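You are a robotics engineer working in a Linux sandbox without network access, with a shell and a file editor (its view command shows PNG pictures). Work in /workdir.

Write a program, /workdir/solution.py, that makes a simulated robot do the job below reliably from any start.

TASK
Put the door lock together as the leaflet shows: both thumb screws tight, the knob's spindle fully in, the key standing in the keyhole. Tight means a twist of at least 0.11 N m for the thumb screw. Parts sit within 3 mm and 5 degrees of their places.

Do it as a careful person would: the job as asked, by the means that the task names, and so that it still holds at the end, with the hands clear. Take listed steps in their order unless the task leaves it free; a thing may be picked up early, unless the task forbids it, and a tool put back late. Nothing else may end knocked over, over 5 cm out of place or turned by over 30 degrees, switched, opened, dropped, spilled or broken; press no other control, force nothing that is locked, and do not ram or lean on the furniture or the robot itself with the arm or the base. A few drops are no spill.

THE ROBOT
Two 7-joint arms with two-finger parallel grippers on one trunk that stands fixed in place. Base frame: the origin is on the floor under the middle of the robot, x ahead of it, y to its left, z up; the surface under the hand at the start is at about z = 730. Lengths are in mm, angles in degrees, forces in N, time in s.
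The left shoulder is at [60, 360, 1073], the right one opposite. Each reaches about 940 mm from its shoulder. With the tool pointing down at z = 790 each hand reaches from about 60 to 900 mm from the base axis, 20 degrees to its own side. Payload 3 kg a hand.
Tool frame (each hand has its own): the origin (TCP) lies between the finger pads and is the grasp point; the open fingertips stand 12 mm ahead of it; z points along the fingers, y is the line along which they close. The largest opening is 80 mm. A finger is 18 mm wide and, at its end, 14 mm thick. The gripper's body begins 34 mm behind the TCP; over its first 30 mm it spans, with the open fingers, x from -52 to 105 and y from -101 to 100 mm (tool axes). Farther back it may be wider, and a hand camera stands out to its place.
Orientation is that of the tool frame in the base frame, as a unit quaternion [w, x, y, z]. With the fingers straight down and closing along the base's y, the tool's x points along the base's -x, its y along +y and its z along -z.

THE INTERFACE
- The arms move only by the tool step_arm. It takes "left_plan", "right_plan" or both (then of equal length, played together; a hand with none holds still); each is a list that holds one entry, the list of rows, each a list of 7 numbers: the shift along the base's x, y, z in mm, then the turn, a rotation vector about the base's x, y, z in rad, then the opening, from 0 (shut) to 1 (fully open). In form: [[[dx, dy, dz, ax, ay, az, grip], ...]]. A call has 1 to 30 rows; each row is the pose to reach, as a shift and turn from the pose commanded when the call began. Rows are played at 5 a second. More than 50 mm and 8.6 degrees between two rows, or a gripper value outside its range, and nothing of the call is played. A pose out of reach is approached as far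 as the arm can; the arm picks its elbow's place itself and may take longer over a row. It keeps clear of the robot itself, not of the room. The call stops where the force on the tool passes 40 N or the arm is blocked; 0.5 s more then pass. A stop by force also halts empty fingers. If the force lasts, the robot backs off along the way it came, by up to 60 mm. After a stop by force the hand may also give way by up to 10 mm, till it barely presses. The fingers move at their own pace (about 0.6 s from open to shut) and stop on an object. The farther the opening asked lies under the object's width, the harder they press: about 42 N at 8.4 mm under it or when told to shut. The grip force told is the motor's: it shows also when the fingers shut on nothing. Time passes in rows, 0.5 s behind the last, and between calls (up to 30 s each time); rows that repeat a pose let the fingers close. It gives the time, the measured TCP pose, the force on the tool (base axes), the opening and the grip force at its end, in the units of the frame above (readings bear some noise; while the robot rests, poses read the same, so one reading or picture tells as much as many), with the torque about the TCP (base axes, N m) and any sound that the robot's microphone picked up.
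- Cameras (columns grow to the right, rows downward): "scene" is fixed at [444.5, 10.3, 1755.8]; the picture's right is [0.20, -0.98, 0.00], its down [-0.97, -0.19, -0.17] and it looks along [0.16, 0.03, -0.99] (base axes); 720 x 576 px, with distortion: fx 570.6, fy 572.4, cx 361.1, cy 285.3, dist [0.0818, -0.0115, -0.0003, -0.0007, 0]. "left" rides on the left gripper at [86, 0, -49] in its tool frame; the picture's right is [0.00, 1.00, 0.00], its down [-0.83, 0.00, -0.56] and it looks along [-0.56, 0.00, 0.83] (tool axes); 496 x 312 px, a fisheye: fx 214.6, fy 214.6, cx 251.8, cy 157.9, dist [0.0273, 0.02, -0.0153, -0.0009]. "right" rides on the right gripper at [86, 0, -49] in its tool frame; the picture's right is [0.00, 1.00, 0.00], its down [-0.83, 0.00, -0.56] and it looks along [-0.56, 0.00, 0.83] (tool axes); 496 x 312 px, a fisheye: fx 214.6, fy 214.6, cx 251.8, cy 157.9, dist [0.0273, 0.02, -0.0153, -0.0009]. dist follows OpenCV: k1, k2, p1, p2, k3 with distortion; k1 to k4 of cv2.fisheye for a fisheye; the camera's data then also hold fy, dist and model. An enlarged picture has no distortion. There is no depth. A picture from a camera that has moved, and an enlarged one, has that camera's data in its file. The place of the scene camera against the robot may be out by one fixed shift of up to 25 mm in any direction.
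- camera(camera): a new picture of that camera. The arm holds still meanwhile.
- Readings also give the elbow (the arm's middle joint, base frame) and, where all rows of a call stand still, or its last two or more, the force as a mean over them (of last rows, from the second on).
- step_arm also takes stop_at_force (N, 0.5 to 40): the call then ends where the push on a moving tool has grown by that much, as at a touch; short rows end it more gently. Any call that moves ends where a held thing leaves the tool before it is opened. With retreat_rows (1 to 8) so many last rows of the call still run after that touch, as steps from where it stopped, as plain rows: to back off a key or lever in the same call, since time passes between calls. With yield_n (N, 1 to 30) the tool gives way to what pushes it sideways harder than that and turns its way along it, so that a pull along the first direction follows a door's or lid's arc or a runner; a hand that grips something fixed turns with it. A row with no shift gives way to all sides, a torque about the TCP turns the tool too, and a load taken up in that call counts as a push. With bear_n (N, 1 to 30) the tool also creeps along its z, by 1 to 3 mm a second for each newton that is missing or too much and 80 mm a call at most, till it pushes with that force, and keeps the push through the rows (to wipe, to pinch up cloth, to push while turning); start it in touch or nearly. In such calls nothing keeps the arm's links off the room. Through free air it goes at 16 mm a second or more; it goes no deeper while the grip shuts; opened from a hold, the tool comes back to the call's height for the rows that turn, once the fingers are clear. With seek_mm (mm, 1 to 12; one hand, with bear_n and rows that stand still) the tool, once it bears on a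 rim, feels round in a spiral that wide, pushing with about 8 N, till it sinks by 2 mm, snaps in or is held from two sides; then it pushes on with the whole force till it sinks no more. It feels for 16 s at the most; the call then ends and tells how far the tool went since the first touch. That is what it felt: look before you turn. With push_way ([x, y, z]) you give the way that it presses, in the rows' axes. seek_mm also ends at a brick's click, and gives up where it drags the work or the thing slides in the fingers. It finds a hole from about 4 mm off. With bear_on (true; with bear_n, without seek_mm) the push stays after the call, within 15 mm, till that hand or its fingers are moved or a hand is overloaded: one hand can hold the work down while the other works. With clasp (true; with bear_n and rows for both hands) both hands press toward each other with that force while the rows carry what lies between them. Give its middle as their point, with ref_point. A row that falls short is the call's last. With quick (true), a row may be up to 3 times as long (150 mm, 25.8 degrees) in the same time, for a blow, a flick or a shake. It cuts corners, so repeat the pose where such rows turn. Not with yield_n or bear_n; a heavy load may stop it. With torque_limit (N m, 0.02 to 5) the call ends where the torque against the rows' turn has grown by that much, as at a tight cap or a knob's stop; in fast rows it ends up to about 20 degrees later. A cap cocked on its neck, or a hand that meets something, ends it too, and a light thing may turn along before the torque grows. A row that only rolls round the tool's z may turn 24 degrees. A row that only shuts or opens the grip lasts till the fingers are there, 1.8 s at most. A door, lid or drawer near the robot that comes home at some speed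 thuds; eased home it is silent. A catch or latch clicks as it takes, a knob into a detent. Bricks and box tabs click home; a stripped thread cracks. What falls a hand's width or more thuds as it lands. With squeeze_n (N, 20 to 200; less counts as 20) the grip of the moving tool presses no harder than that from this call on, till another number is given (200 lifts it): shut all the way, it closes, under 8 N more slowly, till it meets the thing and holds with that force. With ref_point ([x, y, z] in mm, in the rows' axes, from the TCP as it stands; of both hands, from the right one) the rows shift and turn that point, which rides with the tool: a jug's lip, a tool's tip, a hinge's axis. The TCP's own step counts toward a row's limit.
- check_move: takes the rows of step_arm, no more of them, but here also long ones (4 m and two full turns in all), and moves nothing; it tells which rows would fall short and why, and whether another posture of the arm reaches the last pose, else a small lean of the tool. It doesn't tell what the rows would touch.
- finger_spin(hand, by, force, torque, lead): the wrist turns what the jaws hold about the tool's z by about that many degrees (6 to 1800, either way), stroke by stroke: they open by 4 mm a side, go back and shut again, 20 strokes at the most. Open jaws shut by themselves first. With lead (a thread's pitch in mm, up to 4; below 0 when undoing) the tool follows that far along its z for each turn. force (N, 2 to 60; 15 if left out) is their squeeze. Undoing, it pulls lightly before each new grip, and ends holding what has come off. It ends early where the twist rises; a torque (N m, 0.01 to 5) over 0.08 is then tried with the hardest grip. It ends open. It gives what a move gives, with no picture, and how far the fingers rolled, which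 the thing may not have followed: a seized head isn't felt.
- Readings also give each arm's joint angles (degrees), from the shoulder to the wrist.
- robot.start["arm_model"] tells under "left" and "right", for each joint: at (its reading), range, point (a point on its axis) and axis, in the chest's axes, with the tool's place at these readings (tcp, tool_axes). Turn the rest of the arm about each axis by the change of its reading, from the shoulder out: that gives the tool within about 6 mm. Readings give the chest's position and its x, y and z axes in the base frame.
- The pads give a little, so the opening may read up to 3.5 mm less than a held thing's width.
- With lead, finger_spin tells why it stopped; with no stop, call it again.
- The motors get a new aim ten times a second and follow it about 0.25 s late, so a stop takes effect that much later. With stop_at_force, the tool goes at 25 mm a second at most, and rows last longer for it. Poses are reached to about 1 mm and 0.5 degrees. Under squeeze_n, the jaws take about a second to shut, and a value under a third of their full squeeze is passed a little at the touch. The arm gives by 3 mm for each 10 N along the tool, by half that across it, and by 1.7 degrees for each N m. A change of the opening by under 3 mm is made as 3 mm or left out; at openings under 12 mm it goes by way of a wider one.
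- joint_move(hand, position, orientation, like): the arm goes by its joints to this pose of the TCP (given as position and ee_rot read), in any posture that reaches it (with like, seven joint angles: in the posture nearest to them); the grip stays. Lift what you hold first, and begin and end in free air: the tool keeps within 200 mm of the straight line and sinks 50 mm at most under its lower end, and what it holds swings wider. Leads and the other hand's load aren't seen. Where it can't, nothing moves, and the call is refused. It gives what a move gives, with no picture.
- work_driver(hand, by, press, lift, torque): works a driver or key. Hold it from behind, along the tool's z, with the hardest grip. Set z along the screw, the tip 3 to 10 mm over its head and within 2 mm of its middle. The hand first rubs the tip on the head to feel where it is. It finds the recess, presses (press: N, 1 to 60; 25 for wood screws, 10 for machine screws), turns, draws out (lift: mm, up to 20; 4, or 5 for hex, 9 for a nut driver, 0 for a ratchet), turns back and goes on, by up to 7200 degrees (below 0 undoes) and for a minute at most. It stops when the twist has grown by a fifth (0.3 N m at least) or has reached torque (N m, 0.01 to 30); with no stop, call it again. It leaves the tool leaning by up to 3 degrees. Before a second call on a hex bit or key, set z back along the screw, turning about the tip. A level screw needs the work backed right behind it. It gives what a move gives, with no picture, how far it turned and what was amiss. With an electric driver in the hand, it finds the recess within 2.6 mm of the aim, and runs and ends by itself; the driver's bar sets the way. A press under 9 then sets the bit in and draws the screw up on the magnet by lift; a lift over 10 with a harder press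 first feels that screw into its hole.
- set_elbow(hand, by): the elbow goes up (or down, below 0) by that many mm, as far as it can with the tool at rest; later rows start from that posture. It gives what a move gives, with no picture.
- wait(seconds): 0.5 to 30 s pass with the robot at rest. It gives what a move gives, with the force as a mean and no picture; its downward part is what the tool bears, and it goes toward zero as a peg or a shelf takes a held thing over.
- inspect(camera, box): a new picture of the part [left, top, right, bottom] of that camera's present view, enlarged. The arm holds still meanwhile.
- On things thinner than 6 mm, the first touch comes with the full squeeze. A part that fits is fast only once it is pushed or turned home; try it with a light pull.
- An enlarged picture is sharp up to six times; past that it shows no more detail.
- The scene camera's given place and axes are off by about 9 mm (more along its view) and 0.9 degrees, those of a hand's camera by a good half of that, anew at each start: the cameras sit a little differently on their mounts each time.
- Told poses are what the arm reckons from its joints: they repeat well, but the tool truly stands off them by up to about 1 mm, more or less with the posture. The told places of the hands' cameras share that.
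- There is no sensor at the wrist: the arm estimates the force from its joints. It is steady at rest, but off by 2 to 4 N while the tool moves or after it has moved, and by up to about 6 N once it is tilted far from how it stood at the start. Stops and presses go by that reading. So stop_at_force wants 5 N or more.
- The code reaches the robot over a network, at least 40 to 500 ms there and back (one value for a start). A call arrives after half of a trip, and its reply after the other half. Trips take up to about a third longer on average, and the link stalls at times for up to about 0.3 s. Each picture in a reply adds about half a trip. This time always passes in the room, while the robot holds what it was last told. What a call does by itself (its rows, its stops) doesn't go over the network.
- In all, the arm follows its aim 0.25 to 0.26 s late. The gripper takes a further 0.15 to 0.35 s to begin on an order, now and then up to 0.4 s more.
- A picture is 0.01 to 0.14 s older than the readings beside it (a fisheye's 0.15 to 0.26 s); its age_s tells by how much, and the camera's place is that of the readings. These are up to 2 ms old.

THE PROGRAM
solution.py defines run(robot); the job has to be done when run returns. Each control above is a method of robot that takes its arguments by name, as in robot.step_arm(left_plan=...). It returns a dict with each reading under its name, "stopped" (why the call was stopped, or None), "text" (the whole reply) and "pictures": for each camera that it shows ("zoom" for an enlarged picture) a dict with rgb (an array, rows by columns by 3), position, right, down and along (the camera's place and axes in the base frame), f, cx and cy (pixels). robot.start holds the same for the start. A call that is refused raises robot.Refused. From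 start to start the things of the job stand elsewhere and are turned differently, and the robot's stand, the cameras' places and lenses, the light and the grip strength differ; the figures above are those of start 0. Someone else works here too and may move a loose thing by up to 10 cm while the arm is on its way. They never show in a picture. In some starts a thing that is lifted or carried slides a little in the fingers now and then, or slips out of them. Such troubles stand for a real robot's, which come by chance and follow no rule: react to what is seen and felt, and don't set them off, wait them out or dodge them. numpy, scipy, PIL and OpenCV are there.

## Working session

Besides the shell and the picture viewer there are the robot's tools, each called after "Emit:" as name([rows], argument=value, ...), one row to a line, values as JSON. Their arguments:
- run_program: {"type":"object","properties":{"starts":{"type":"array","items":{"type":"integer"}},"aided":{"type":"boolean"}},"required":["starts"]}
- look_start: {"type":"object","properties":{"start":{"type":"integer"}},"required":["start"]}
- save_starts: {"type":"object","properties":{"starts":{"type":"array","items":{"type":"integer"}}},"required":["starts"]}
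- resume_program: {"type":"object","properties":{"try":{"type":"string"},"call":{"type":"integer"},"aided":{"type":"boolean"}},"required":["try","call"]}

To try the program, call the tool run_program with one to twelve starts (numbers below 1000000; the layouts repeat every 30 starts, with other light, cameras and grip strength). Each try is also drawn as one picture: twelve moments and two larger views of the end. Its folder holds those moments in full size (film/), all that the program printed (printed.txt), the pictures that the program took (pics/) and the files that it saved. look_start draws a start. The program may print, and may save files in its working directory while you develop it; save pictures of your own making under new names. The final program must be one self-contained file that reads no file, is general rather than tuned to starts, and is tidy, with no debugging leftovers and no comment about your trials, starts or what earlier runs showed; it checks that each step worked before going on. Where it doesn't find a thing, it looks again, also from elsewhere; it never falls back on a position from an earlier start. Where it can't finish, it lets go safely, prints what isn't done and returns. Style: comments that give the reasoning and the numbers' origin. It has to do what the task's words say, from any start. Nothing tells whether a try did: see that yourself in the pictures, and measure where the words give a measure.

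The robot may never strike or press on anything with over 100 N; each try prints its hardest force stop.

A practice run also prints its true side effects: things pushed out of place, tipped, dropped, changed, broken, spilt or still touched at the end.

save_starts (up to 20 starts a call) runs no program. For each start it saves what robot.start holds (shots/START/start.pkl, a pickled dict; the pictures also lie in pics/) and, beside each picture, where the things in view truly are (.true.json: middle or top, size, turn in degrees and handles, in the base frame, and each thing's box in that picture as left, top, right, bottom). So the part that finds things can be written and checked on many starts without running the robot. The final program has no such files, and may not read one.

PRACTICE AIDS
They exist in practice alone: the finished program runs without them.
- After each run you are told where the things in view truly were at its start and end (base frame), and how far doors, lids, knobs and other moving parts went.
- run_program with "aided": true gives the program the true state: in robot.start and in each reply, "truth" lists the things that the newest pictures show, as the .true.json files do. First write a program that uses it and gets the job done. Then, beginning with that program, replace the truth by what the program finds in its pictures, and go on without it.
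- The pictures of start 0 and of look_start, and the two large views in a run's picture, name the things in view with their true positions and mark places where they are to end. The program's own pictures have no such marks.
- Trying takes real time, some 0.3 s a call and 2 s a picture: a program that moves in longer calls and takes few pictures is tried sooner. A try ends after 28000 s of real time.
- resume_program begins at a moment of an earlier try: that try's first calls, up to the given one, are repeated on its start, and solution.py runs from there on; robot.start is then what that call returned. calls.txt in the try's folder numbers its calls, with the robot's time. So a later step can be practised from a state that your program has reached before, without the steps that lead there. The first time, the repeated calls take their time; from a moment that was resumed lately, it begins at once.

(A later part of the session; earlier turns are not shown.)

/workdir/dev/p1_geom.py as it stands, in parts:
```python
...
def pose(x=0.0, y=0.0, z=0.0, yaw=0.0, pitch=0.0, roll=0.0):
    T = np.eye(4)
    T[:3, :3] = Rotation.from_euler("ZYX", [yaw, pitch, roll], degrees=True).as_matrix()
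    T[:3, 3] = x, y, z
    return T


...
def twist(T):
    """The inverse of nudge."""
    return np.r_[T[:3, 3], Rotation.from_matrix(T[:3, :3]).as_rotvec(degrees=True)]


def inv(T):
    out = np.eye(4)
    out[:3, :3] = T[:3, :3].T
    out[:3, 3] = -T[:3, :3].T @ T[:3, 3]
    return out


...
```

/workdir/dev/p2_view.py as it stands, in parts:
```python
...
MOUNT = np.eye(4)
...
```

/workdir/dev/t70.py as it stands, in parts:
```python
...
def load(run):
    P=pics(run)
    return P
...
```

```bash
cd /workdir && cat dev/p7_hands.py
```

```text
# ----------------------------------------------------------------------------
# Handling.
# ----------------------------------------------------------------------------


class Hands(Sight):
    """Takes things, puts them down and puts them into the lock."""

    subject = None  # the thing in work

    def shows_in_hand(self, arm):
        """Measures how the load lies in the fingers, if it can. It can only slide and turn between the pads."""
        thing = arm.load
        own = [arm.own_view(view) for view in arm.look(np.r_[thing.points - 3, thing.points + 3])]
        others = [(other.shape, inv(arm.T) @ other.T) for other in self.bench.near(thing.points, 5, [thing])
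                  if other.depth(thing.points, 6) > 0]
        near, far, frame = (0.5, 0.4, 0.5, 0.6, 1.2, 1.2), (3, 0.7, 3, 1.5, 7, 4), pose(z=6)
        fit = measure(thing.shape, arm.hold, own, near, others, frame, 1)
        slid = measure(thing.shape, arm.hold, own, far, others, frame, 3)
        if gap(slid.T, fit.T, thing.kind.skin) > 1:
            slid = measure(thing.shape, slid.T, own, near, others, frame, 1)
            fit = slid if slid.support > fit.support + 0.06 else fit
        if thing.name in ROUND:
            fit = best_yaw(thing.shape, fit, own, others)
        if fit.support > SURE:
            arm.hold, thing.T = fit.T, arm.T @ fit.T
        return fit.support > SURE

    def check_hold(self, arm):
        if not arm.holds():
            raise Trouble(f"the {arm.load.name} has left the fingers")
        if not self.shows_in_hand(arm):
            raise Trouble(f"the {arm.load.name} does not show in the fingers")

    def check_spindle(self, arm):
        """Measures how the held knob is turned. Its spindle would drag the follower round by any error, so the
        votes of all pictures since it was taken are added: they share the spindle, but not what lies behind it."""
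        facing, votes = spindle_votes(arm.load.T, arm.look(apply(arm.load.T, [(0, 0, 0), (0, 0, 10)]))[0])
        arm.votes = arm.votes + votes
        arm.hold = arm.hold @ pose(yaw=wrap(facing + arm.votes.argmax() / 2, 90))
        arm.load.T = arm.T @ arm.hold

    def check_lock(self, arm, spread):
        """Measures where the lock stands, if the load lets enough of it show."""
        lock = self.lock()
        fit = measure(lock.shape, lock.T, arm.look(lock.points, 0.55), spread, self.occluders(lock.points, lock))
        if fit.support > SURE:
            self.settle(lock, fit.T)
        elif fit.count > 150:
            raise Trouble("the lock is not where it was")

    def trim(self, arm, goal, keys):
        """The pose next to goal that puts keys (tool frame) best. The arm moves in whole
        millimetres and half degrees, so the choice is among those steps from where it stands."""
        turn = np.rint(2 * twist(goal @ inv(arm.T))[3:]) / 2
        options = []
        for yaw in (0, -0.5, 0.5):
            T = pose(*arm.T[:3, 3]) @ nudge(np.r_[0, 0, 0, turn + [0, 0, yaw]]) @ pose(*-arm.T[:3, 3]) @ arm.T
            T = pose(*np.rint((apply(goal, keys) - apply(T, keys)).mean(0))) @ T
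            options.append((np.square(apply(goal, keys) - apply(T, keys))[:, :2].sum() + 0.04 * abs(yaw), T))
        return min(options, key=lambda option: option[0])[1]

    def reach_around(self, thing, move):
        """Looks at the thing from two heights on the way down, and brings the open fingers around it."""
        arm, grasp, planned, self.subject = move.arm, move.grasp, thing.T, thing
        self.use(arm)
        low = max(28, thing.points[:, 2].max() + 8 + TIP - (thing.T @ grasp.T)[2, 3])
        tilt = 0.3 if tilt_of(thing.T) < 1.5 and thing.name not in ("cover", "key") else 1.5
        views = []
        for height, spread in ((low + 85, (3, 3, 2.5 * tilt, tilt, tilt, 3)), (low, (1, 1, 1, tilt, tilt, 1.5))):
            self.travel(arm, arm.within_reach(raised(thing.T @ grasp.T, height)), min(OPEN, move.opening + 20))
            views += arm.look(np.r_[thing.points - 8, thing.points + 8])
            if not self.locate(thing, views, spread, 3) or gap(thing.T, planned, thing.kind.skin) > 7:
                raise Trouble(f"the {thing.name} is not where it was")
        goal = self.trim(arm, thing.T @ grasp.T, np.array([(0, -10, 8), (0, 10, 8)]))
        arm.opening = move.opening
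        arm.play(arm.between(arm.T, raised(goal, low)) + [raised(goal, low)] * 3)
        if arm.lower(goal, 5) > 2:
            raise Trouble(f"the fingers met something on the way down to the {thing.name}")

    def take(self, thing, move):
        """Grips the thing, lifts it a little and sees how it lies in the fingers."""
        arm, grasp = move.arm, move.grasp
        self.reach_around(thing, move)
        hold = inv(arm.T) @ thing.T
        arm.open_to(0)
        if not -4.5 < arm.width - grasp.width < 2.5 or arm.width < 0.2:
            raise Trouble(f"the fingers closed to {arm.width:.1f} mm, not on the {thing.name}")
        # Closing has centred it between the pads, and a round thing also in their grooves.
        x, y, _ = apply(hold @ grasp.T, [0, 0, 6])
        arm.grab(thing, pose(-x if thing.kind.axis and not grasp.leans else 0, -y) @ hold)
        thing.seat = None
        for giver in self.arms:
            if giver is not arm and giver.load is thing:
                giver.load = None
                giver.open_to(40)
                giver.reach(giver.T @ pose(z=-110), step=15)
                self.park(giver)
        arm.reach(raised(arm.T, 14), step=4)
        arm.reach(raised(arm.T, max(0, self.bench.depth(thing.points, 2, [thing]) + 8)), step=6)
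        self.check_hold(arm)

    def let_go(self, arm, width, side=1.5):
        arm.load = None
        arm.open_to(width + 2 * side)
        if tilt_of(arm.T) < 132:  # a hand that lies flat has the thing over its fingers
            arm.reach(arm.T @ pose(z=-28), step=6)
        self.rise(arm)

    def rise(self, arm):
        """Straight up, till the fingers are well over the thing in work."""
        arm.reach(raised(arm.T, np.clip(self.subject.points[:, 2].max() + 8 + TIP - arm.T[2, 3], 30, 60)), step=8)

    def set_down(self, move):
        """Puts the load on the table at the move's goal. If it is to tip over there, sees how it has come to lie."""
        arm, thing, tips = move.arm, move.arm.load, tilt_of(move.goal) > 1
        if tips:  # here the hand's pose has to be as planned, not the thing's
            move.goal = move.goal @ move.grasp.T @ arm.hold
            move.goal = raised(move.goal, max(0, self.bench.table - apply(move.goal, thing.shape.points)[:, 2].min()))
        self.travel(arm, raised(move.goal, 20) @ inv(arm.hold))
        self.check_hold(arm)
        goal = raised(move.goal, move.drop) @ inv(arm.hold)
        arm.reach(raised(goal, 18))
        if arm.lower(goal, 3) > 3.5 and arm.holds():
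            self.add("something", pose(*apply(move.goal, thing.shape.middle)[:2], self.bench.table))
            raise Trouble(f"something lies where the {thing.name} was to go")
        self.settle(thing, move.goal)
        self.let_go(arm, move.grasp.width, 3)
        if tips:
            self.find_again(thing)

    def offer(self, arm):
        """The key cannot be stood on the table. So the hand that has picked it up holds it upright for the other.
        It points across, since a level hand that points ahead has its wrist's joints at their ends; and it stays
        230 mm up, where the wrist (which may hang 145 mm under the tool's axis) clears the tallest part."""
        x, y, _ = inv(arm.hold)[:3, 2]
        goal = pose(640, 0, self.bench.table + 230, -100 * arm.side - math.degrees(math.atan2(y, x))) @ inv(arm.hold)
        arm.reach(arm.within_reach(raised(arm.T, goal[2, 3] - arm.T[2, 3])), goal, step=30)
        self.check_hold(arm)

    def insert(self, move, seat):
        """Lowers the load into its seat (a pose in the case's frame), still holding it. Where it lands
        on a rim, it feels for the way in. Failing that, it is lifted and tried again, then a little to each side."""
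        arm, thing = move.arm, move.arm.load

        def tool(height, aside=(0, 0)):
            return raised(self.case.T @ pose(*aside) @ seat, height) @ inv(arm.hold)

        def check(spread, free=True):
            self.check_hold(arm)
            if free and thing.name == "knob":
                self.check_spindle(arm)
            self.check_lock(arm, spread)

        clear = max(0, self.bench.depth(apply(self.case.T @ seat, thing.kind.skin), 4, [thing])) + 4
        self.travel(arm, arm.within_reach(tool(clear + 15)))
        check((2, 2, 1, 0.15, 0.15, 1))
        for aside in ((0, 0), (0, 0), *circle(0.7, n=4)):
            arm.reach(tool(clear), step=15)
            check((0.4, 0.4, 0.4, 0.1, 0.1, 0.3))
            held = Grasp(inv(arm.hold), move.grasp.width)
            if gap(held.T, move.grasp.T, FINGER_POINTS) > 1.5:
                release = self.bench.release(arm, thing, held, self.case.T @ seat, thing.kind.drops)
                if not release:
                    raise Trouble(f"the {thing.name} has slid too far in the fingers")
                move.drop = release[1]
            goal = self.trim(arm, tool(move.drop, aside), apply(arm.hold, thing.kind.keys))
            arm.go(raised(goal, round(arm.T[2, 3] - goal[2, 3])))
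            landed = arm.lower(goal, 2) > 2
            # Pictures and arm together can miss by more than the 0.7 mm of play. Feeling may drag the case a little.
            if landed:
                arm.play([arm.T] * 2, bear_n=7, seek_mm=2, push_way=[0, 0, -1])
            check((3, 3, 0.4, 0.1, 0.1, 1.5) if landed else (0.6, 0.6, 0.4, 0.1, 0.1, 0.5), free=False)
            over = apply(inv(self.case.T) @ thing.T, thing.kind.keys) - apply(seat, thing.kind.keys)
            if over[:, 2].max() < max(move.drop + 1.3, 2.5):  # whatever a part can land on is 3 mm high or more
                return
            arm.reach(raised(arm.T, max(0, clear - over[:, 2].min())), step=4)
        raise Trouble(f"the {thing.name} does not go in")
```

```bash
cd /workdir && cat dev/p8_job.py
```

```text
# ----------------------------------------------------------------------------
# The job.
# ----------------------------------------------------------------------------

# A screw meets its thread with the tip 18.8 mm up, and is home at 14.5 mm. The thread is M5 x 0.8.
THREAD, HOME, PITCH = 18.8, 14.5, 0.8
# N m: a fifth over the 0.11 asked for; or only just over it, should the pads slip on the head before that.
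TIGHT, JUST_TIGHT = 0.13, 0.115
# The leaflet's steps: each part with its seat in the case's frame.
STEPS = [("dead bolt", pose(27.7, -13, FLOOR)), *(("lever", pose(*PIVOT, FLOOR + 2.85 * k)) for k in (1, 2, 3)),
         ("latch bolt", pose(52.3, 34.1, FLOOR)), ("follower", pose(*HUB, FLOOR)), ("spring", pose(*SPRING_PIN, FLOOR)),
         ("cover", pose(z=RIM)), *(("thumb screw", pose(*at, THREAD - 0.5)) for at in BOSSES),
         ("knob", pose(*HUB, 6.1)), ("key", pose(*KEYHOLE, FLOOR))]
INSIDE, ON_TOP = range(0, 7), range(3, 7)  # the steps under the cover; those of them whose parts stay in sight


class Job(Hands):
    """The leaflet's steps in their order, each repeated till it is seen to be done."""

    def __init__(self, robot):
        super().__init__(robot)
        self.fitted = {}  # the number of each step that is done, and its part
        self.attempt = 0  # how often the present step has been tried before
        self.place = None  # where the case was put for the work

    def persist(self, step, *arguments):
        """Repeats a step till it tells that it is done; after trouble, finds out how things stand first."""
        troubled, last, self.bench.unrest = False, "it does not come right", 0
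        for self.attempt in range(15):
            try:
                if troubled:
                    self.recover()
                troubled = False
                if step(*arguments):
                    return
            except (Trouble, IndexError, ValueError) as trouble:  # the last two: nothing at all found in a picture
                self.bench.unrest += 2 * (self.attempt > 0)
                troubled, last = True, trouble
                print(f"Trying again: {trouble}.")
        raise Stuck(last)

    def put_away(self, arm):
        """Sets the load down on a free place near by."""
        thing = arm.load
        self.use(arm)
        arm.reach(raised(arm.T, max(0, self.bench.depth(thing.points, 2, [thing]) + 8)), step=5)
        held = Move(0, arm, Grasp(inv(arm.hold), arm.gripped + 1), 0)
        stands = thing.kind.lies is None
        move = (stands and self.bench.detour(thing, [held], thing.middle)) or self.bench.righting(thing, [held])
        if not move:
            raise Stuck(f"there is no place to set the {thing.name} down")
        if self.shows_in_hand(arm):
            return self.set_down(move)
        # It has turned in the fingers and may hang down: so it is carried high, and lowered till it touches.
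        goal, high = move.goal @ move.grasp.T, self.bench.table + 110 + thing.shape.radius
        arm.reach(*(arm.within_reach(raised(T, high - T[2, 3])) for T in (arm.T, goal)))
        arm.lower(goal, 5)
        self.let_go(arm, arm.gripped, 4)

    def recover(self):
        """Empties the hands, then makes sure of the thing in work and of the lock."""
        for arm in sorted(self.arms, key=Arm.holds):
            if arm.holds():
                self.put_away(arm)
            elif arm.T[2, 3] < self.bench.table + 330:  # low enough to have its fingers around something
                arm.load = None
                arm.open_to(max(arm.width + 5, arm.opening))
                arm.go(raised(arm.T, 40), step=8)
            arm.load = None
        if self.subject:
            for thing in dict.fromkeys([self.lock(), self.subject]):
                self.find_again(thing)

    def get_bearings(self):
        """Calibrates both cameras and finds the things; a further go looks from other stands."""
        self.case, self.bench.things, shots, views = None, [], {}, []
        for arm in self.arms:
            self.use(arm)
            shots[arm] = self.see_fingers(arm)
            views += self.survey(arm, (650, 700, 610)[self.attempt % 3])
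        self.case, heights = self.add("case", self.find_case(views)[0]), []
        for arm in self.arms[::-1]:
            if not self.calibrate(arm, shots[arm]):
                raise Trouble("the case does not show from near by")
            heights.append(self.case.T[2, 3])
        self.bench.table = float(np.mean(heights))
        self.find_parts(views)
        return True

    def set_aside(self, thing, place):
        """Takes a loose part off another, or out of the room that the work at place needs."""
        bench = self.bench
        bench.reserved = Thing("workplace", place)
        move = bench.detour(thing, bench.takes(thing), thing.middle) or bench.righting(thing, bench.takes(thing))
        bench.reserved = None
        if not move:
            raise Stuck(f"there is no place to set the {thing.name} aside")
        self.take(thing, move)
        self.set_down(move)

    def find_missing(self):
        """Searches again for a part that the first look missed; it may lie under the cover."""
        missing = [name for name in LOOSE if not self.bench.all(name)]
        if missing:
            T = self.search(missing[0])
            if T is None:
                self.set_aside(self.bench.all("cover")[0], self.bench.all("cover")[0].T)
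                T = self.search(missing[0])
            if T is None:
                raise Stuck(f"the {missing[0]} cannot be found")
            self.add(missing[0], T)
        return len(missing) < 2

    def make_room(self):
        """Takes the cover off any part that it lies on, and brings the case where both hands reach all of it."""
        bench, case, cover = self.bench, self.case, self.bench.all("cover")[0]
        place, blocking = bench.workplace(case)
        if place is None:
            raise Stuck("there is no room to work")
        loose = [thing for thing in bench.things if thing.name in LOOSE and thing is not cover]
        if any(cover.depth(thing.points, 0) > 0 for thing in loose):
            blocking = [cover]
        if blocking:
            self.set_aside(blocking[0], place)
            return False
        if place is not case.T:
            move = bench.cheapest(case, bench.takes(case)[:10], [place], [0])
            if not move:
                raise Trouble("the case cannot be brought to its place")
            self.take(case, move)
            self.set_down(move)
            self.check_lock(move.arm, (2, 2, 1, 0.15, 0.15, 1))
        self.place = case.T
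        return True

    def sits(self, thing, seat):
        """Whether a part is well within the 3 mm and 5 degrees allowed; if so, it is noted as part of the lock."""
        off = twist(inv(self.case.T @ seat) @ thing.T)
        off[5] *= len(thing.kind.turns) == 1  # a round part's yaw does not show
        # Only a screw can sink under its seat; else, what reads so is the picture's error along the line of sight.
        deep = 3 + (THREAD - HOME) * (thing.name == "thumb screw")
        lean = 5 if thing.name == "key" else 3.5  # the key is free to lean in its hole
        if norm(off[:2]) < 2 and -deep < off[2] < 2 and norm(off[3:]) < lean and abs(off[5]) < 3:
            thing.seat = seat @ pose(*off[:2], 0, off[5])
            thing.T = self.case.T @ thing.seat
        return thing.seat is not None

    def install(self, name, seat):
        """One go at a step: the part into its seat, or else to a place where it can be taken better."""
        if self.lock() is self.case and gap(self.case.T, self.place, self.case.kind.keys) > 25:  # someone has moved it
            self.make_room()
            return False
        bench, goals = self.bench, [self.case.T @ seat @ pose(yaw=turn) for turn in KINDS[name].turns]
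        loose = [thing for thing in bench.all(name) if thing.seat is None]
        if any(self.sits(thing, seat) for thing in loose):
            return True
        # A part that has ended up on the lock comes first: it is in the way of the others.
        loose = [thing for thing in loose if bench.covers(self.case, self.case.T, [thing])] or loose
        routes = [route for route in ((*bench.route(thing, goals), thing) for thing in loose) if route[0]]
        if not routes:
            raise Stuck(f"no hand can bring the {name} to its place")
        move, final, thing = min(routes, key=lambda route: route[0].cost + 5 * (not route[1]))
        arm = move.arm
        self.take(thing, move)
        if not final:
            if move.goal is None:
                self.offer(arm)
            else:
                self.set_down(move)
            return False
        if name == "knob":  # only now does it show how the spindle is turned
            self.check_spindle(arm)
            move = bench.cheapest(thing, [Move(0, arm, Grasp(inv(arm.hold), move.grasp.width), 0)], goals, [0])
            if not move:
                raise Trouble("the knob cannot be put in as it is held")
        seat = inv(self.case.T) @ move.goal
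        self.insert(move, seat)
        self.let_go(arm, move.grasp.width)
        self.check_lock(arm, (0.6, 0.6, 0.5, 0.1, 0.1, 0.5))
        thing.T = self.case.T @ seat
        if not self.locate(thing, arm.look(np.r_[thing.points - 3, thing.points + 3]), (1, 1, 1, 1, 1, 3), 3):
            raise Trouble(f"the {name} does not show in its seat")
        return self.sits(thing, seat)

    def screw_height(self, arm, screw):
        """Measures how high a screw stands in its hole, from the hand above it."""
        self.check_lock(arm, (2, 2, 0.5, 0.1, 0.1, 1.5))
        views = arm.look(np.r_[screw.points - 4, screw.points + 4])
        # The cover has a millimetre of play about the screw. That is left free across the line
        # of sight only: along it, one picture cannot tell a shift from a change of height.
        fit = measure(SCREW, screw.T, views, (0.3, 1, 2.5, 0.3, 0.3, 0.1), self.occluders(screw.points, screw),
                      pose(*screw.middle, lean_and_heading(arm.T)[1]))
        if fit.support < SURE:
            screw.seat = None
            raise Trouble("a thumb screw does not show in its hole")
        screw.seat = pose(*(inv(self.case.T) @ fit.T)[:3, 3])
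        screw.T = self.case.T @ screw.seat
        return screw.seat[2, 3]

    def newest(self):
        """The part that is in its seat while its step is still open, if there is one."""
        return next((thing for thing in self.bench.things
                     if thing.seat is not None and thing not in self.fitted.values()), None)

    def tighten(self, name, seat):
        """One go at turning a screw home: done when the wrist has felt the twist and the head is seen to be down."""
        if not self.newest() and not self.install(name, seat):
            return False
        screw = self.subject = self.newest()
        moves = [move for move in self.bench.takes(screw) if not move.grasp.leans]
        if not moves:
            raise Stuck("no hand can reach a thumb screw")
        move = min(moves, key=lambda move: move.cost + abs(move.arm.roll(screw.T @ move.grasp.T)[0]) / 60
                   + norm(move.arm.T[:3, 3] - screw.middle) / 200)
        arm = move.arm
        self.use(arm)
        self.travel(arm, raised(screw.T @ move.grasp.T, 30), 26)
        upright = hand_at((0, 0, 0), lean_and_heading(arm.T)[1])
        height = self.screw_height(arm, screw)
        goal = self.trim(arm, pose(*apply(screw.T, move.grasp.T[:3, 3])) @ upright, np.zeros((1, 3)))
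        arm.go(raised(goal, 30))
        if arm.lower(goal, 5) > 2:
            raise Trouble("the fingers met something on the way down to a thumb screw")
        # A turn more than it should take; no more, since slipping pads climb off the head.
        left, stopped = 360 * (max(0, height - HOME) / PITCH + 1), None
        while left > 30 and not stopped:
            arm.call("finger_spin", hand=arm.name, by=float(min(left, 900)), lead=PITCH,
                     torque=TIGHT if self.attempt < 4 else JUST_TIGHT)
            left -= max(arm.reply["fingers rolled"], 90)
            stopped = arm.reply["stopped"]
        felt = "torque asked for" in str(stopped)
        arm.opening = max(arm.width, 24)
        self.rise(arm)
        height = self.screw_height(arm, screw)
        return felt and height < HOME + 1.2

    def carry_out(self, step):
        name, seat = STEPS[step]
        self.persist(self.install, name, seat)
        if name == "thumb screw":
            self.persist(self.tighten, name, seat)
        self.fitted[step] = self.newest()

    def complete(self, steps):
        for step in steps:
            if step not in self.fitted:
                self.carry_out(step)

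    def review(self, steps):
        """Looks the lock over from two sides, since one step may have shifted another's part.
        Where a part shows better somewhere off its seat, or not at all, its step is open again."""
        lock = self.subject = self.lock()
        parts = {step: self.fitted[step] for step in steps if step in self.fitted}
        views = self.close_views(np.vstack([thing.points for thing in (lock, *parts.values())]), 2, 220, widest=0.46)
        if not self.locate(lock, views, LEVEL):
            raise Trouble("the lock is not where it was")
        for step, part in parts.items():
            others = self.occluders(part.points, part)
            there, off = (measure(part.shape, part.T, views, spread, others, tries=3)
                          for spread in ((0.6, 0.6, 0.4, 0.4, 0.4, 0.8), (3, 3, 0.5, 0.4, 0.4, 5)))
            if part.name in ROUND:
                off = best_yaw(part.shape, off, views, others, ALL_TURNS)
            shifted = gap(off.T, part.T, part.kind.skin) > 2.5 and off.support > there.support + 0.08
            if shifted or max(there.support, off.support) < 0.8 * SURE:
                print(f"The {part.name} seems to be off its seat.")
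                part.seat, self.subject = None, self.fitted.pop(step)
                self.find_again(part)
        return True

    def assemble(self):
        self.complete(INSIDE)
        self.persist(self.review, ON_TOP)
        self.complete(range(len(STEPS)))

    def run(self):
        for step in (self.get_bearings, self.find_missing, self.make_room):
            self.persist(step)
        self.assemble()

    def withdraw(self):
        """Lets go of what is still held, as low as it will go, and takes both hands away."""
        for arm in self.arms:
            try:
                if arm.holds():
                    arm.lower(raised(arm.T, self.bench.table - arm.T[2, 3]), 4)
                    self.let_go(arm, arm.width, 4)
                arm.load = None
                self.park(arm)
            except Trouble as trouble:
                print(f"While withdrawing: {trouble}.")


def run(robot):
    job = Job(robot)
    try:
        job.run()
        print("The lock is put together.")
    except Stuck as reason:
        left = [name for step, (name, _) in enumerate(STEPS) if step not in job.fitted]
        print(f"Stopped, because {reason}. Not done: {', '.join(left) or 'the last look at the lock'}.")
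    finally:
        job.withdraw()
```

```bash
cd /workdir && cat dev/hooks.py dev/ckpt.py && cat dev/lib.py | head -120 && ls dev/e70* && cat dev/e70.py dev/t73.py
```

```text
# ---- dev only ----
import pickle, os, time
np.set_printoptions(precision=2, suppress=True, linewidth=200)
LOG = open('log.txt', 'w'); COUNT = [0]; CLOCK = [0]
def log(*a):
    print(f'[{CLOCK[0]:.0f}s c{CALLS[0]}]', *a, file=LOG, flush=True)
CALLS = [0]
class Spy:
    def __init__(s, robot): s._r = robot; s.start = robot.start; s.Refused = robot.Refused
    def __getattr__(s, name):
        f = getattr(s._r, name)
        def g(**kw):
            r = f(**kw); CALLS[0] += 1; CLOCK[0] = r.get('t', CLOCK[0])
            if r.get('truth'): s.truth = r['truth']
            if name == 'finger_spin': log('  keys', [k for k in r if not k.startswith(('left', 'right'))]) if CALLS[0] % 50 == 0 or not hasattr(Spy, 'seen') else 0; Spy.seen = 1
            extra = [l for l in r['text'].split('\n') if not l.startswith(('t:', 'left_', 'right_', 'chest', 'left joints', 'right joints')) and l.strip()]
            if extra and name != 'inspect': log('  !', name, {k: v for k, v in kw.items() if 'plan' not in k}, ' | '.join(extra).replace('; the commanded pose now lies on the row\'s line, as far along as the tool got', '')[:400])
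            return r
        return g
def name_of(shape): return next((k.name for k in KINDS.values() if k.shape is shape), 'other')
_measure = measure
def measure(shape, T, views, spread, others=(), frame=None, tries=2):
    fit = _measure(shape, T, views, spread, others, frame, tries)
    fr = pose(*apply(T, shape.middle)) if frame is None else frame
    COUNT[0] += 1
    sd = np.sqrt(np.diag(np.linalg.inv(fit.information + np.diag(1 / np.square(spread)))))
    log(f'  fit {COUNT[0]} {name_of(shape)} {"hand" if views[0].told is MOUNT else ""} v{len(views)} n{fit.count} s{fit.support:.2f} d', twist(inv(fr) @ fit.T @ inv(T) @ fr), 'sd', sd)
    v = max(views[-4:], key=lambda v: len(v.samples(shape, fit.T, (), 12)[0]) * v.f); im = cv2.resize(v.rgb[:, :, ::-1], None, fx=1.5, fy=1.5, interpolation=cv2.INTER_CUBIC)
    p, d = v.samples(shape, fit.T, others, 5)
    for q in v.pixels(apply(inv(v.camera) @ fit.T, p)): cv2.circle(im, tuple(np.int32(((q + .5) * 1.5 - .5) * 16)), 10, (255, 0, 255), -1, cv2.LINE_AA, 4)
    cv2.putText(im, f'{COUNT[0]} {name_of(shape)} {fit.support:.2f}', (5, 20), 0, 0.7, (255, 0, 0), 2)
    os.makedirs('fits', exist_ok=True); cv2.imwrite(f'fits/{COUNT[0]:03d}.jpg', im)
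    return fit
def true_things(truth, table=730):
    names = {'lock case': 'case', 'lock lever': 'lever', 'square-holed follower': 'follower', 'latch spring': 'spring', 'lock cover': 'cover', 'door knob': 'knob', 'iron key': 'key'}
    out = []
    for t in truth:
        n = names.get(t['name'], t['name'])
        if n not in KINDS: continue
        sh = KINDS[n].shape; z = t['foot_top_z'][0]
        out.append(Thing(n, pose(*t['centre'][:2], z, t['yaw']) @ pose(*-sh.middle[:2])))
    return out

def wrap_method(cls, name, before=None, after=None):
    f = getattr(cls, name)
    def g(s, *a, **k):
        if before: before(s, *a, **k)
        r = f(s, *a, **k)
        if after: after(s, r, *a, **k)
        return r
    setattr(cls, name, g)
def _exc(s, *a): Exception.__init__(s, *a); log(type(s).__name__.upper(), *a)
Trouble.__init__ = _exc; Stuck.__init__ = _exc
wrap_method(Job, 'take', lambda s, t, m: log('==', t.name, m.arm.name, 'cost', round(m.cost, 1), 'at', t.middle.round(), 'tilt', round(tilt_of(t.T)), 'grasp', m.grasp.T[:3, 3], np.round(np.r_[lean_and_heading(m.grasp.T)]), m.opening, m.drop, 'wind', round(m.arm.winding())))
wrap_method(Job, 'set_down', lambda s, m: log('set_down', m.arm.load.name, m.goal[:3, 3].round(), 'tilt', round(tilt_of(m.goal))))
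wrap_method(Job, 'insert', lambda s, m, seat: log('insert', m.arm.load.name))
wrap_method(Job, 'check_hold', None, lambda s, r, arm: s.case and norm((arm.load.middle - s.case.middle)[:2]) < 90 and log('  held', twist(inv(s.case.T) @ arm.load.T), arm.reply['stopped']))
wrap_method(Job, 'sits', lambda s, t, seat: norm((inv(s.case.T @ seat) @ t.T)[:3, 3]) < 30 and log('seated', t.name, twist(inv(s.case.T @ seat) @ t.T)))
wrap_method(Job, 'screw_height', None, lambda s, r, *a: log('screw', round(r, 2), s.case.T[:2, 3], round(yaw_of(s.case.T), 1)))
wrap_method(Job, 'examine', None, lambda s, r, n, T, t: log('examined', n, apply(T, KINDS[n].shape.middle), '->', apply(r.T, KINDS[n].shape.middle), 'tilt', round(tilt_of(r.T)), 's', round(r.support, 2)))
wrap_method(Job, 'find_again', lambda s, t: log('find again', t.name, t.middle), lambda s, r, t: log('found again', t.name, t.middle, 'tilt', round(tilt_of(t.T))))
wrap_method(Job, 'calibrate', None, lambda s, r, arm, shots: log('calibrated', arm.name, twist(arm.mounting), s.case.T[:3, 3], round(yaw_of(s.case.T), 1), r))
wrap_method(Job, 'find_parts', None, lambda s, r, v: log('found', [(t.name, t.middle.round().tolist(), round(yaw_of(t.T))) for t in s.bench.things]))
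wrap_method(Bench, 'workplace', None, lambda s, r, c: r[0] is not None and log('workplace', r[0][:2, 3], round(yaw_of(r[0])), [b.name for b in r[1]]))
wrap_method(Job, 'carry_out', lambda s, step: save_state(s, step))
wrap_method(Job, 'review', lambda s, steps: log('review', steps))
wrap_method(Arm, 'unwind', lambda s: log('unwind', s.name, round(s.winding())), lambda s, r: log('unwound', round(s.winding())))
wrap_method(Job, 'check_spindle', None, lambda s, r, arm: log('spindle', arm.votes.argmax() / 2, 'room yaw', round(yaw_of(arm.load.T), 1)))
_run = run
def run(robot): _run(Spy(robot))
# dev checkpoints: state saved before each step, for resume_program
def save_state(job, tag):
    st=dict(table=job.bench.table, outline=job.bench.outline, things=[(t.name,t.T,t.seat) for t in job.bench.things],
            arms=[(a.mounting,a.wood,a.bias,a.opening) for a in job.arms], calls=CALLS[0], t=CLOCK[0], fitted={k: job.bench.things.index(t) for k, t in job.fitted.items()})
    pickle.dump(st,open(f'state_{tag}.pkl','wb')); log('## checkpoint',tag,'call',CALLS[0])
def load_state(job, st):
    job.bench.table, job.bench.outline = st['table'], st['outline']
    for n,T,seat in st['things']: job.add(n,T).seat=seat
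    job.case=job.bench.all('case')[0]; job.place=job.case.T
    for a,(m,w,b,o) in zip(job.arms,st['arms']): a.mounting,a.wood,a.bias,a.opening=m,w,b,o; a.read(job.robot.start)
    CALLS[0]=st['calls']; job.fitted={k: job.bench.things[i] for k, i in st.get('fitted', {}).items()}
def resumed(robot, start):
    spy=Spy(robot); old=pickle.load(open(start,'rb'))
    spy.start={**old, **robot.start, 'pictures': old['pictures']}
    return spy
import sys,pickle,glob,json,time,types
sys.path.insert(0,'/workdir/dev')
import os
for f in ('p1_geom','p2_view','p3_models','p4_arm','p5_plan','p6_find','p7_hands','p8_job'):
    if os.path.exists(f'/workdir/dev/{f}.py'): exec(compile(open(f'/workdir/dev/{f}.py').read(),f,'exec'))
from montage import montage
np.set_printoptions(precision=2,suppress=True,linewidth=200)
def pics(d,pat='*_zoom.json'):
    out=[]
    for f in sorted(glob.glob(d+'/pics/'+pat)):
        p=json.load(open(f)); p['rgb']=cv2.imread(f[:-4]+'png')[:,:,::-1].copy(); p['file']=f; out.append(p)
    return out
def fakearm(n): return types.SimpleNamespace(name=n,mounting=np.eye(4))
def survey(n,wide=False):
    d=[d for k in ('009','011','012','013') for d in glob.glob(f'/workdir/runs/{k}_start{n}')][0]
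    A=[fakearm('left'),fakearm('right')]
    V=[View(p,A[i//10]) for i,p in enumerate(pics(d)) if wide or p['f']>500]
    if os.path.exists(f'/workdir/dev/cal/{n}.pkl'):
        for a,x in zip(A,pickle.load(open(f'/workdir/dev/cal/{n}.pkl','rb'))): a.mounting=nudge(x)
    for a in A: a.wood=np.median(np.vstack([colour(v.tone[::8,::8]).reshape(-1,3) for v in V if v.arm is a]),0)
    return V
def truth(n):
    out={}
    for c in ('scene','left','right'):
        for x in json.load(open(f'/workdir/shots/{n}/pics/000_{c}.true.json'))['things']: out[(x['name'],tuple(x['centre']))]=x
    return list(out.values())
def draw(v,items,scale=2,label=None,crop=False,dots=True):
    im=cv2.resize(v.rgb[:,:,::-1],None,fx=scale,fy=scale,interpolation=cv2.INTER_CUBIC); U=[]
    for k,(shape,T) in enumerate(items):
        p,d=v.samples(shape,T,[x for j,x in enumerate(items) if j!=k],spacing=4)
        uv=v.pixels(apply(inv(v.camera)@T,p)); U.append(uv)
        for p in uv if dots else []: cv2.circle(im,tuple(np.int32(((p+0.5)*scale-0.5)*16)),10,[(255,0,0),(0,0,255),(0,200,0),(255,0,255)][k%4],-1,cv2.LINE_AA,4)
    if crop and len(U[0]):
        lo=np.maximum(U[0].min(0)-15,0)*scale; hi=(U[0].max(0)+15)*scale; im=im[int(lo[1]):int(hi[1]),int(lo[0]):int(hi[0])].copy()
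    if label is not None: cv2.putText(im,str(label),(5,20),0,0.6,(255,0,0),2)
    return im
def true_things(truth):
    names = {'lock case': 'case', 'lock lever': 'lever', 'square-holed follower': 'follower', 'latch spring': 'spring', 'lock cover': 'cover', 'door knob': 'knob', 'iron key': 'key','lock leaflet':'leaflet'}
    out = []
    for t in truth:
        n = names.get(t['name'], t['name'])
        if n not in KINDS: continue
        sh = KINDS[n].shape; z = t['foot_top_z'][0]
        T=pose(*t['centre'][:2], z, t['yaw']) @ pose(*-sh.middle[:2])
        if n=='leaflet': T=pose(*t['centre'][:2], z, t['yaw']+90) @ pose(*-sh.middle[:2])
        if t['tilt']>2:
            if n=='knob': T=pose(*t['centre'], t['yaw'],t['tilt']) @ pose(*-sh.middle)
            else: T=pose(*t['centre'], t['yaw']) @ pose(*-sh.middle)
        out.append(Thing(n,T))
    return out
class FakeRobot:
    def __init__(s,n): s.start=pickle.load(open(f'/workdir/shots/{n}/start.pkl','rb'))
def plot(B,extra=(),scale=0.45):
    im=np.full((int(700*scale),int(1400*scale),3),255,np.uint8)
    px=lambda P:np.int32(np.c_[700-P[:,1],1150-P[:,0]]*scale)
    if B.outline is not None: cv2.polylines(im,[px(B.outline.reshape(-1,2))],True,(0,150,0))
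    for t,c in [(t,(0,0,0)) for t in B.things]+[(t,(0,0,255)) for t in extra]:
        for q in px(t.points): 
            if 0<=q[1]<im.shape[0] and 0<=q[0]<im.shape[1]: im[q[1],q[0]]=c
    return im
dev/e70.py
import pickle
def run(robot):
    job=Job(robot); out=[]
    for arm in job.arms:
        job.use(arm)
        for at,heading,lean in (((600,arm.side*430,1000),0,0),((600,arm.side*430,1000),-arm.side*90,0),((600,arm.side*430,1000),180,0),((600,arm.side*430,1000),180,34),((650,arm.side*100,950),180,34),((650,arm.side*100,950),0,34),((700,-arm.side*100,900),0,0)):
            job.travel(arm,hand_at(at,heading,lean))
            r=robot.inspect(camera=arm.name,box=[200,100,300,200])
            p={k:v for k,v in r['pictures']['zoom'].items() if k!='rgb'}
            out.append((arm.name,arm.reply[arm.name+'_position'],arm.reply[arm.name+'_ee_rot'],p,[k for k in r]))
    for arm in job.arms: job.park(arm)
    pickle.dump(out,open('mount.pkl','wb'))
from lib import *
for n in (208,27,10,0):
    D=pickle.load(open(f'/workdir/runs/045_start{n}/mount.pkl','rb'))
    print(D[0][4])
    for side in ('left','right'):
        A=[];b=[];A2=[];rot=[]
        for name,pos,q,p,_ in D:
            if name!=side: continue
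            p=dict(p,rgb=np.zeros((8,8,3),np.uint8)); v=View(p,fakearm(side))
            w,x,y,z=q; T=pose(*pos); T[:3,:3]=Rotation.from_quat([x,y,z,w]).as_matrix()
            d=v.tool[:3,3]-T[:3,3]; r=twist(v.tool@inv(T))[3:]
            print('   ',np.round(pos),d,r)
            A.append(np.c_[np.eye(3),v.told[:3,:3]]); b.append(d); A2.append(np.c_[np.eye(3),v.told[:3,2]])
        A=np.vstack(A);b=np.concatenate(b);A2=np.vstack(A2)
        x=np.linalg.lstsq(A,b,rcond=None)[0]; x2=np.linalg.lstsq(A2,b,rcond=None)[0]
        print(n,side,'base',x[:3],'cam',x[3:],'res',(A@x-b).std().round(2),'| along only',x2,(A2@x2-b).std().round(2))
```

```bash
cd /workdir && ls runs | tail -20; cat runs/045_start208/log.txt 2>/dev/null | head -40; cat runs/045_start208/printed.txt | head -40
```

```text
042_start175
042_start200
042_start201
042_start202
042_start203
042_start204
042_start205
042_start206
043_start207
043_start208
043_start209
043_start210
043_start211
043_start214
043_start225
043_start229
045_start0
045_start10
045_start208
045_start27
```

```bash
cd /workdir/dev && OMP_NUM_THREADS=1 python3 t73.py; python3 - <<'P'
import pickle,numpy as np,glob
from lib import *
# per-start told mount at the start pose in the saved starts
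for n in range(0,30):
    s=pickle.load(open(f'/workdir/shots/{n}/start.pkl','rb'))
    out=[]
    for side in ('left','right'):
        p=s['pictures'][side]; w,x,y,z=s[side+'_ee_rot']; T=pose(*s[side+'_position']); T[:3,:3]=Rotation.from_quat([x,y,z,w]).as_matrix()
        C=np.eye(4); C[:3,:3]=np.array([p['right'],p['down'],p['along']]).T; C[:3,3]=p['position']
        out.append(twist(inv(T)@C@inv(MOUNT)))
    print(n,*out)
P
```

```text
['stopped', 'text', '4.77 times; it has an f, cx and cy of its own', 'pictures']
    [ 600.  430. 1000.] [-0.73  0.31  0.32] [0.01 0.04 0.05]
    [ 600.  430. 1000.] [-0.81  0.68 -0.14] [-0.07  0.03  0.04]
    [ 600.  430. 1000.] [-0.72  1.   -0.06] [-0.02 -0.09  0.1 ]
    [ 599.  430. 1000.] [-0.61  0.94  0.16] [-0.02 -0.   -0.01]
    [651.  99. 950.] [-1.04  0.98  0.43] [-0.04  0.03  0.01]
    [650. 100. 950.] [-0.34  0.51  0.18] [ 0.05 -0.02 -0.17]
    [ 700. -100.  900.] [-0.84  0.7   0.41] [0.03 0.04 0.01]
208 left base [-0.66  0.72 -0.21] cam [-0.22  0.19 -0.38] res 0.16 | along only [-0.72  0.73  0.13 -0.06] 0.22
    [ 600. -430. 1000.] [ 2.72  0.23 -3.99] [ 0.05 -0.13  0.01]
    [ 600. -430. 1000.] [ 0.05  3.02 -4.26] [ 0.01 -0.02 -0.04]
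    [ 600. -430. 1000.] [-2.62  0.57 -4.24] [ 0.06  0.02 -0.01]
    [ 600. -430. 1000.] [-0.06  0.5  -5.22] [0.03 0.02 0.04]
    [ 650. -100.  949.] [-0.08  0.29 -5.3 ] [0.06 0.01 0.06]
    [ 650. -100.  950.] [-0.    0.47 -5.2 ] [0.01 0.09 0.05]
    [699. 100. 900.] [ 2.59  0.4  -3.99] [ 0.05  0.01 -0.06]
208 right base [-0.    0.4  -0.43] cam [-0.04  0.07  4.65] res 0.13 | along only [-0.01  0.39 -0.3   4.77] 0.13
['stopped', 'text', '4.77 times; it has an f, cx and cy of its own', 'pictures']
    [ 600.  431. 1000.] [-3.48 -1.31 -1.87] [ 0.15 -0.02 -0.01]
    [ 600.  429. 1000.] [-0.05  3.1  -2.38] [ 0.2  -0.01  0.11]
    [ 600.  431. 1000.] [ 3.84 -1.02 -1.96] [ 0.08 -0.04  0.09]
    [ 600.  429. 1000.] [ 4.49 -0.55  0.26] [ 0.11 -0.04 -0.01]
    [650. 100. 950.] [ 4.31 -0.69  0.2 ] [ 0.02 -0.08  0.09]
    [650. 101. 950.] [-4.15 -0.58  0.33] [0.06 0.04 0.01]
    [ 699. -100.  900.] [-3.6  -0.76 -1.96] [ 0.03 -0.   -0.01]
27 left base [ 0.13 -0.79 -0.  ] cam [-0.08 -4.25 -0.35] res 0.18 | along only [ 0.77 -0.83 -7.57 -7.22] 1.61
    [ 600. -430. 1000.] [ 0.   -0.64 -0.22] [0.14 0.   0.15]
    [ 600. -430. 1000.] [-0.01 -0.15 -0.22] [ 0.05 -0.02  0.05]
    [ 600. -430. 1000.] [ 0.33 -0.06 -0.33] [ 0.02 -0.04 -0.11]
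    [ 600. -430.  999.] [-0.16  0.17 -0.21] [ 0.12 -0.08  0.07]
    [650. -99. 950.] [-0.1  -0.34 -0.39] [0.05 0.01 0.03]
    [ 650. -101.  950.] [-0.15 -0.43 -0.17] [0.12 0.04 0.02]
    [700. 101. 900.] [-0.25 -0.54 -0.24] [0.11 0.05 0.03]
27 right base [-0.06 -0.27 -0.45] cam [-0.2   0.03 -0.21] res 0.14 | along only [-0.03 -0.27 -0.42 -0.18] 0.18
['stopped', 'text', '4.77 times; it has an f, cx and cy of its own', 'pictures']
    [ 600.  430. 1000.] [ 0.01 -1.28  0.52] [-0.03 -0.13 -0.1 ]
    [ 600.  430. 1000.] [ 0.47 -1.11  0.35] [ 0.02 -0.02 -0.05]
    [ 600.  430. 1000.] [ 0.63 -0.88  0.35] [ 0.03 -0.15 -0.05]
    [ 601.  430. 1000.] [ 0.13 -0.94  0.14] [ 0.03 -0.07 -0.06]
    [650.  99. 950.] [-0.03 -0.94  0.02] [ 0.03 -0.05 -0.09]
    [649. 101. 950.] [ 0.97 -0.98  0.09] [ 0.01 -0.04 -0.03]
    [ 700. -100.  900.] [ 0.24 -1.2   0.67] [ 0.05 -0.05 -0.04]
10 left base [ 0.46 -1.07 -0.77] cam [-0.1   0.49 -1.01] res 0.15 | along only [ 0.36 -1.06  0.12 -0.2 ] 0.24
    [ 600. -430. 1000.] [ 1.   -0.66 -1.96] [ 0.02 -0.11 -0.13]
    [ 600. -430. 1000.] [ 0.08  0.6  -2.21] [ 0.04 -0.01 -0.09]
    [ 600. -430. 1000.] [-1.24 -0.31 -2.6 ] [ 0.03 -0.07 -0.12]
    [ 600. -430. 1000.] [-0.04 -0.36 -2.62] [-0.05 -0.08  0.1 ]
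    [ 650. -100.  950.] [-0.46 -0.49 -2.77] [-0.06 -0.16 -0.03]
    [ 649. -101.  950.] [-0.12 -0.47 -2.56] [-0.07 -0.07 -0.04]
    [700. 100. 900.] [ 0.81 -0.7  -2.31] [-0.01 -0.01 -0.  ]
10 right base [-0.16 -0.5  -0.82] cam [-0.13  0.07  1.82] res 0.14 | along only [-0.15 -0.5  -0.69  1.93] 0.16
['stopped', 'text', '4.77 times; it has an f, cx and cy of its own', 'pictures']
    [ 600.  430. 1000.] [ 0.79 -0.37  0.19] [0.04 0.01 0.05]
    [ 600.  430. 1000.] [ 0.76 -0.27 -0.02] [0.07 0.02 0.04]
    [ 600.  430. 1000.] [ 1.04 -0.19  0.24] [ 0.1  -0.04  0.05]
    [ 600.  431. 1000.] [ 0.74 -0.35  0.38] [-0.   -0.   -0.01]
    [650.  99. 949.] [ 0.73  0.19 -0.01] [0.03 0.01 0.01]
    [649. 100. 950.] [ 1.06 -0.15  0.29] [-0.06  0.01 -0.06]
    [ 700. -100.  900.] [ 0.88 -0.19  0.42] [0.   0.01 0.03]
0 left base [ 0.9  -0.2  -0.13] cam [-0.07  0.16 -0.32] res 0.14 | along only [ 0.86 -0.2   0.15 -0.06] 0.16
    [ 600. -430. 1000.] [ 0.68 -0.35 -0.49] [ 0.03 -0.09  0.08]
    [ 600. -431. 1000.] [ 0.15 -0.39 -0.23] [ 0.09 -0.03  0.08]
    [ 600. -429. 1000.] [ 0.14 -0.31 -0.4 ] [ 0.01 -0.04 -0.07]
    [ 600. -430. 1000.] [-0.15 -0.45 -0.37] [ 0.02  0.03 -0.08]
    [ 649. -100.  950.] [ 0.3  -0.49 -0.44] [ 0.1  -0.05  0.01]
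    [ 650. -100.  949.] [ 0.65 -0.04 -0.22] [ 0.08 -0.01  0.03]
    [700. 100. 900.] [ 0.24 -0.32 -0.41] [ 0.07 -0.04 -0.03]
0 right base [ 0.33 -0.35 -0.65] cam [ 0.1   0.25 -0.22] res 0.14 | along only [ 0.27 -0.35 -0.19  0.19] 0.18
0 [-0.91 -0.31 -0.3  -0.06 -0.   -0.07] [-0.39 -0.18  0.32 -0.06  0.01  0.02]
1 [-0.9  -0.61 -0.39  0.01  0.01 -0.04] [-0.83 -0.32  1.34 -0.02  0.07  0.03]
2 [-1.1  -0.49 -0.23 -0.05  0.12  0.02] [ 0.28 -0.48  0.46 -0.1   0.11  0.04]
3 [-0.84 -0.2  -0.39 -0.   -0.06  0.07] [ 0.14 -0.36  0.3  -0.04  0.05  0.01]
4 [ 0.1   0.67 -0.19  0.08  0.01 -0.03] [ 0.2   0.42  0.2   0.08 -0.   -0.1 ]
5 [ 1.16 -0.05 -0.34 -0.08  0.08  0.08] [ 0.51  0.33  0.3  -0.02  0.02  0.01]
6 [-0.83 -0.94  0.22  0.04  0.08  0.07] [-0.03 -0.08  0.42  0.07  0.08  0.02]
7 [-0.88 -0.1  -0.27 -0.01  0.13 -0.04] [-0.06 -0.14  0.38 -0.03  0.05  0.05]
8 [-0.73 -0.68 -0.53  0.12 -0.04 -0.04] [-0.14 -0.3   0.34  0.06 -0.04 -0.04]
9 [-0.69 -0.28 -0.17  0.02  0.02  0.04] [-0.23 -0.29  0.23  0.04 -0.04  0.04]
10 [-0.24 -1.41 -0.57 -0.01 -0.05  0.08] [-1.07 -0.52  2.   -0.02 -0.09  0.03]
11 [-0.56  0.55 -0.15 -0.07  0.04  0.05] [-0.15  0.21  0.42 -0.07  0.06 -0.02]
12 [-0.84 -0.22 -0.26  0.1  -0.04 -0.07] [-0.26 -0.26 -0.01  0.06 -0.07 -0.05]
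13 [-1.07  0.45 -0.08 -0.06  0.14 -0.11] [-0.89 -0.01  0.49 -0.04  0.12 -0.04]
14 [-0.33  1.27 -0.25  0.04 -0.03 -0.  ] [-0.21  0.26  0.35  0.06 -0.01  0.06]
15 [ 1.1   0.44 -0.2   0.06 -0.01 -0.18] [ 0.47  0.49  0.25  0.05 -0.03 -0.14]
16 [-0.78 -0.95 -0.17 -0.04  0.02  0.05] [ 0.04 -0.37  0.16 -0.03  0.04  0.06]
17 [-0.68  1.02 -0.36  0.02 -0.09  0.04] [-0.1   0.22 -0.01 -0.05 -0.01 -0.03]
18 [ 0.11 -0.66  0.12  0.01  0.01 -0.15] [-0.   -0.32  0.5   0.04  0.   -0.07]
19 [-0.04 -1.31 -0.47 -0.01 -0.05 -0.06] [ 0.36 -0.35  0.13 -0.05 -0.05 -0.01]
20 [-0.39  0.64 -0.18 -0.01  0.01 -0.02] [-0.37 -0.02  0.26 -0.03  0.04  0.03]
21 [ 0.62 -0.27  0.04 -0.09  0.03  0.05] [ 0.48 -0.16  0.55 -0.02  0.1   0.05]
22 [ 0.36  1.02 -0.39 -0.04 -0.04 -0.04] [-0.1   0.51  0.4  -0.05  0.    0.02]
23 [ 0.28  0.77 -0.33  0.03  0.09  0.07] [ 0.08  0.22  0.26 -0.02 -0.01  0.01]
24 [ 1.06  0.17 -0.15 -0.02 -0.04  0.03] [ 0.2   0.31  0.4   0.04 -0.   -0.01]
25 [-1.27 -0.57 -0.62 -0.01 -0.08  0.06] [-0.54 -0.61  0.17 -0.01 -0.04  0.08]
26 [ 0.7  -1.3  -0.4   0.    0.   -0.05] [ 0.7  -0.29  0.69  0.02 -0.01 -0.06]
27 [ 3.4  -0.72  2.01 -0.11  0.   -0.  ] [ 0.02  0.1   0.54 -0.1   0.03 -0.1 ]
28 [ 0.95  0.42 -0.43 -0.03 -0.07  0.02] [ 0.5   0.21  0.5  -0.08  0.    0.04]
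29 [-0.07  0.95 -0.26 -0.08  0.03 -0.08] [-0.02  0.14  0.57 -0.07  0.09 -0.03]
```

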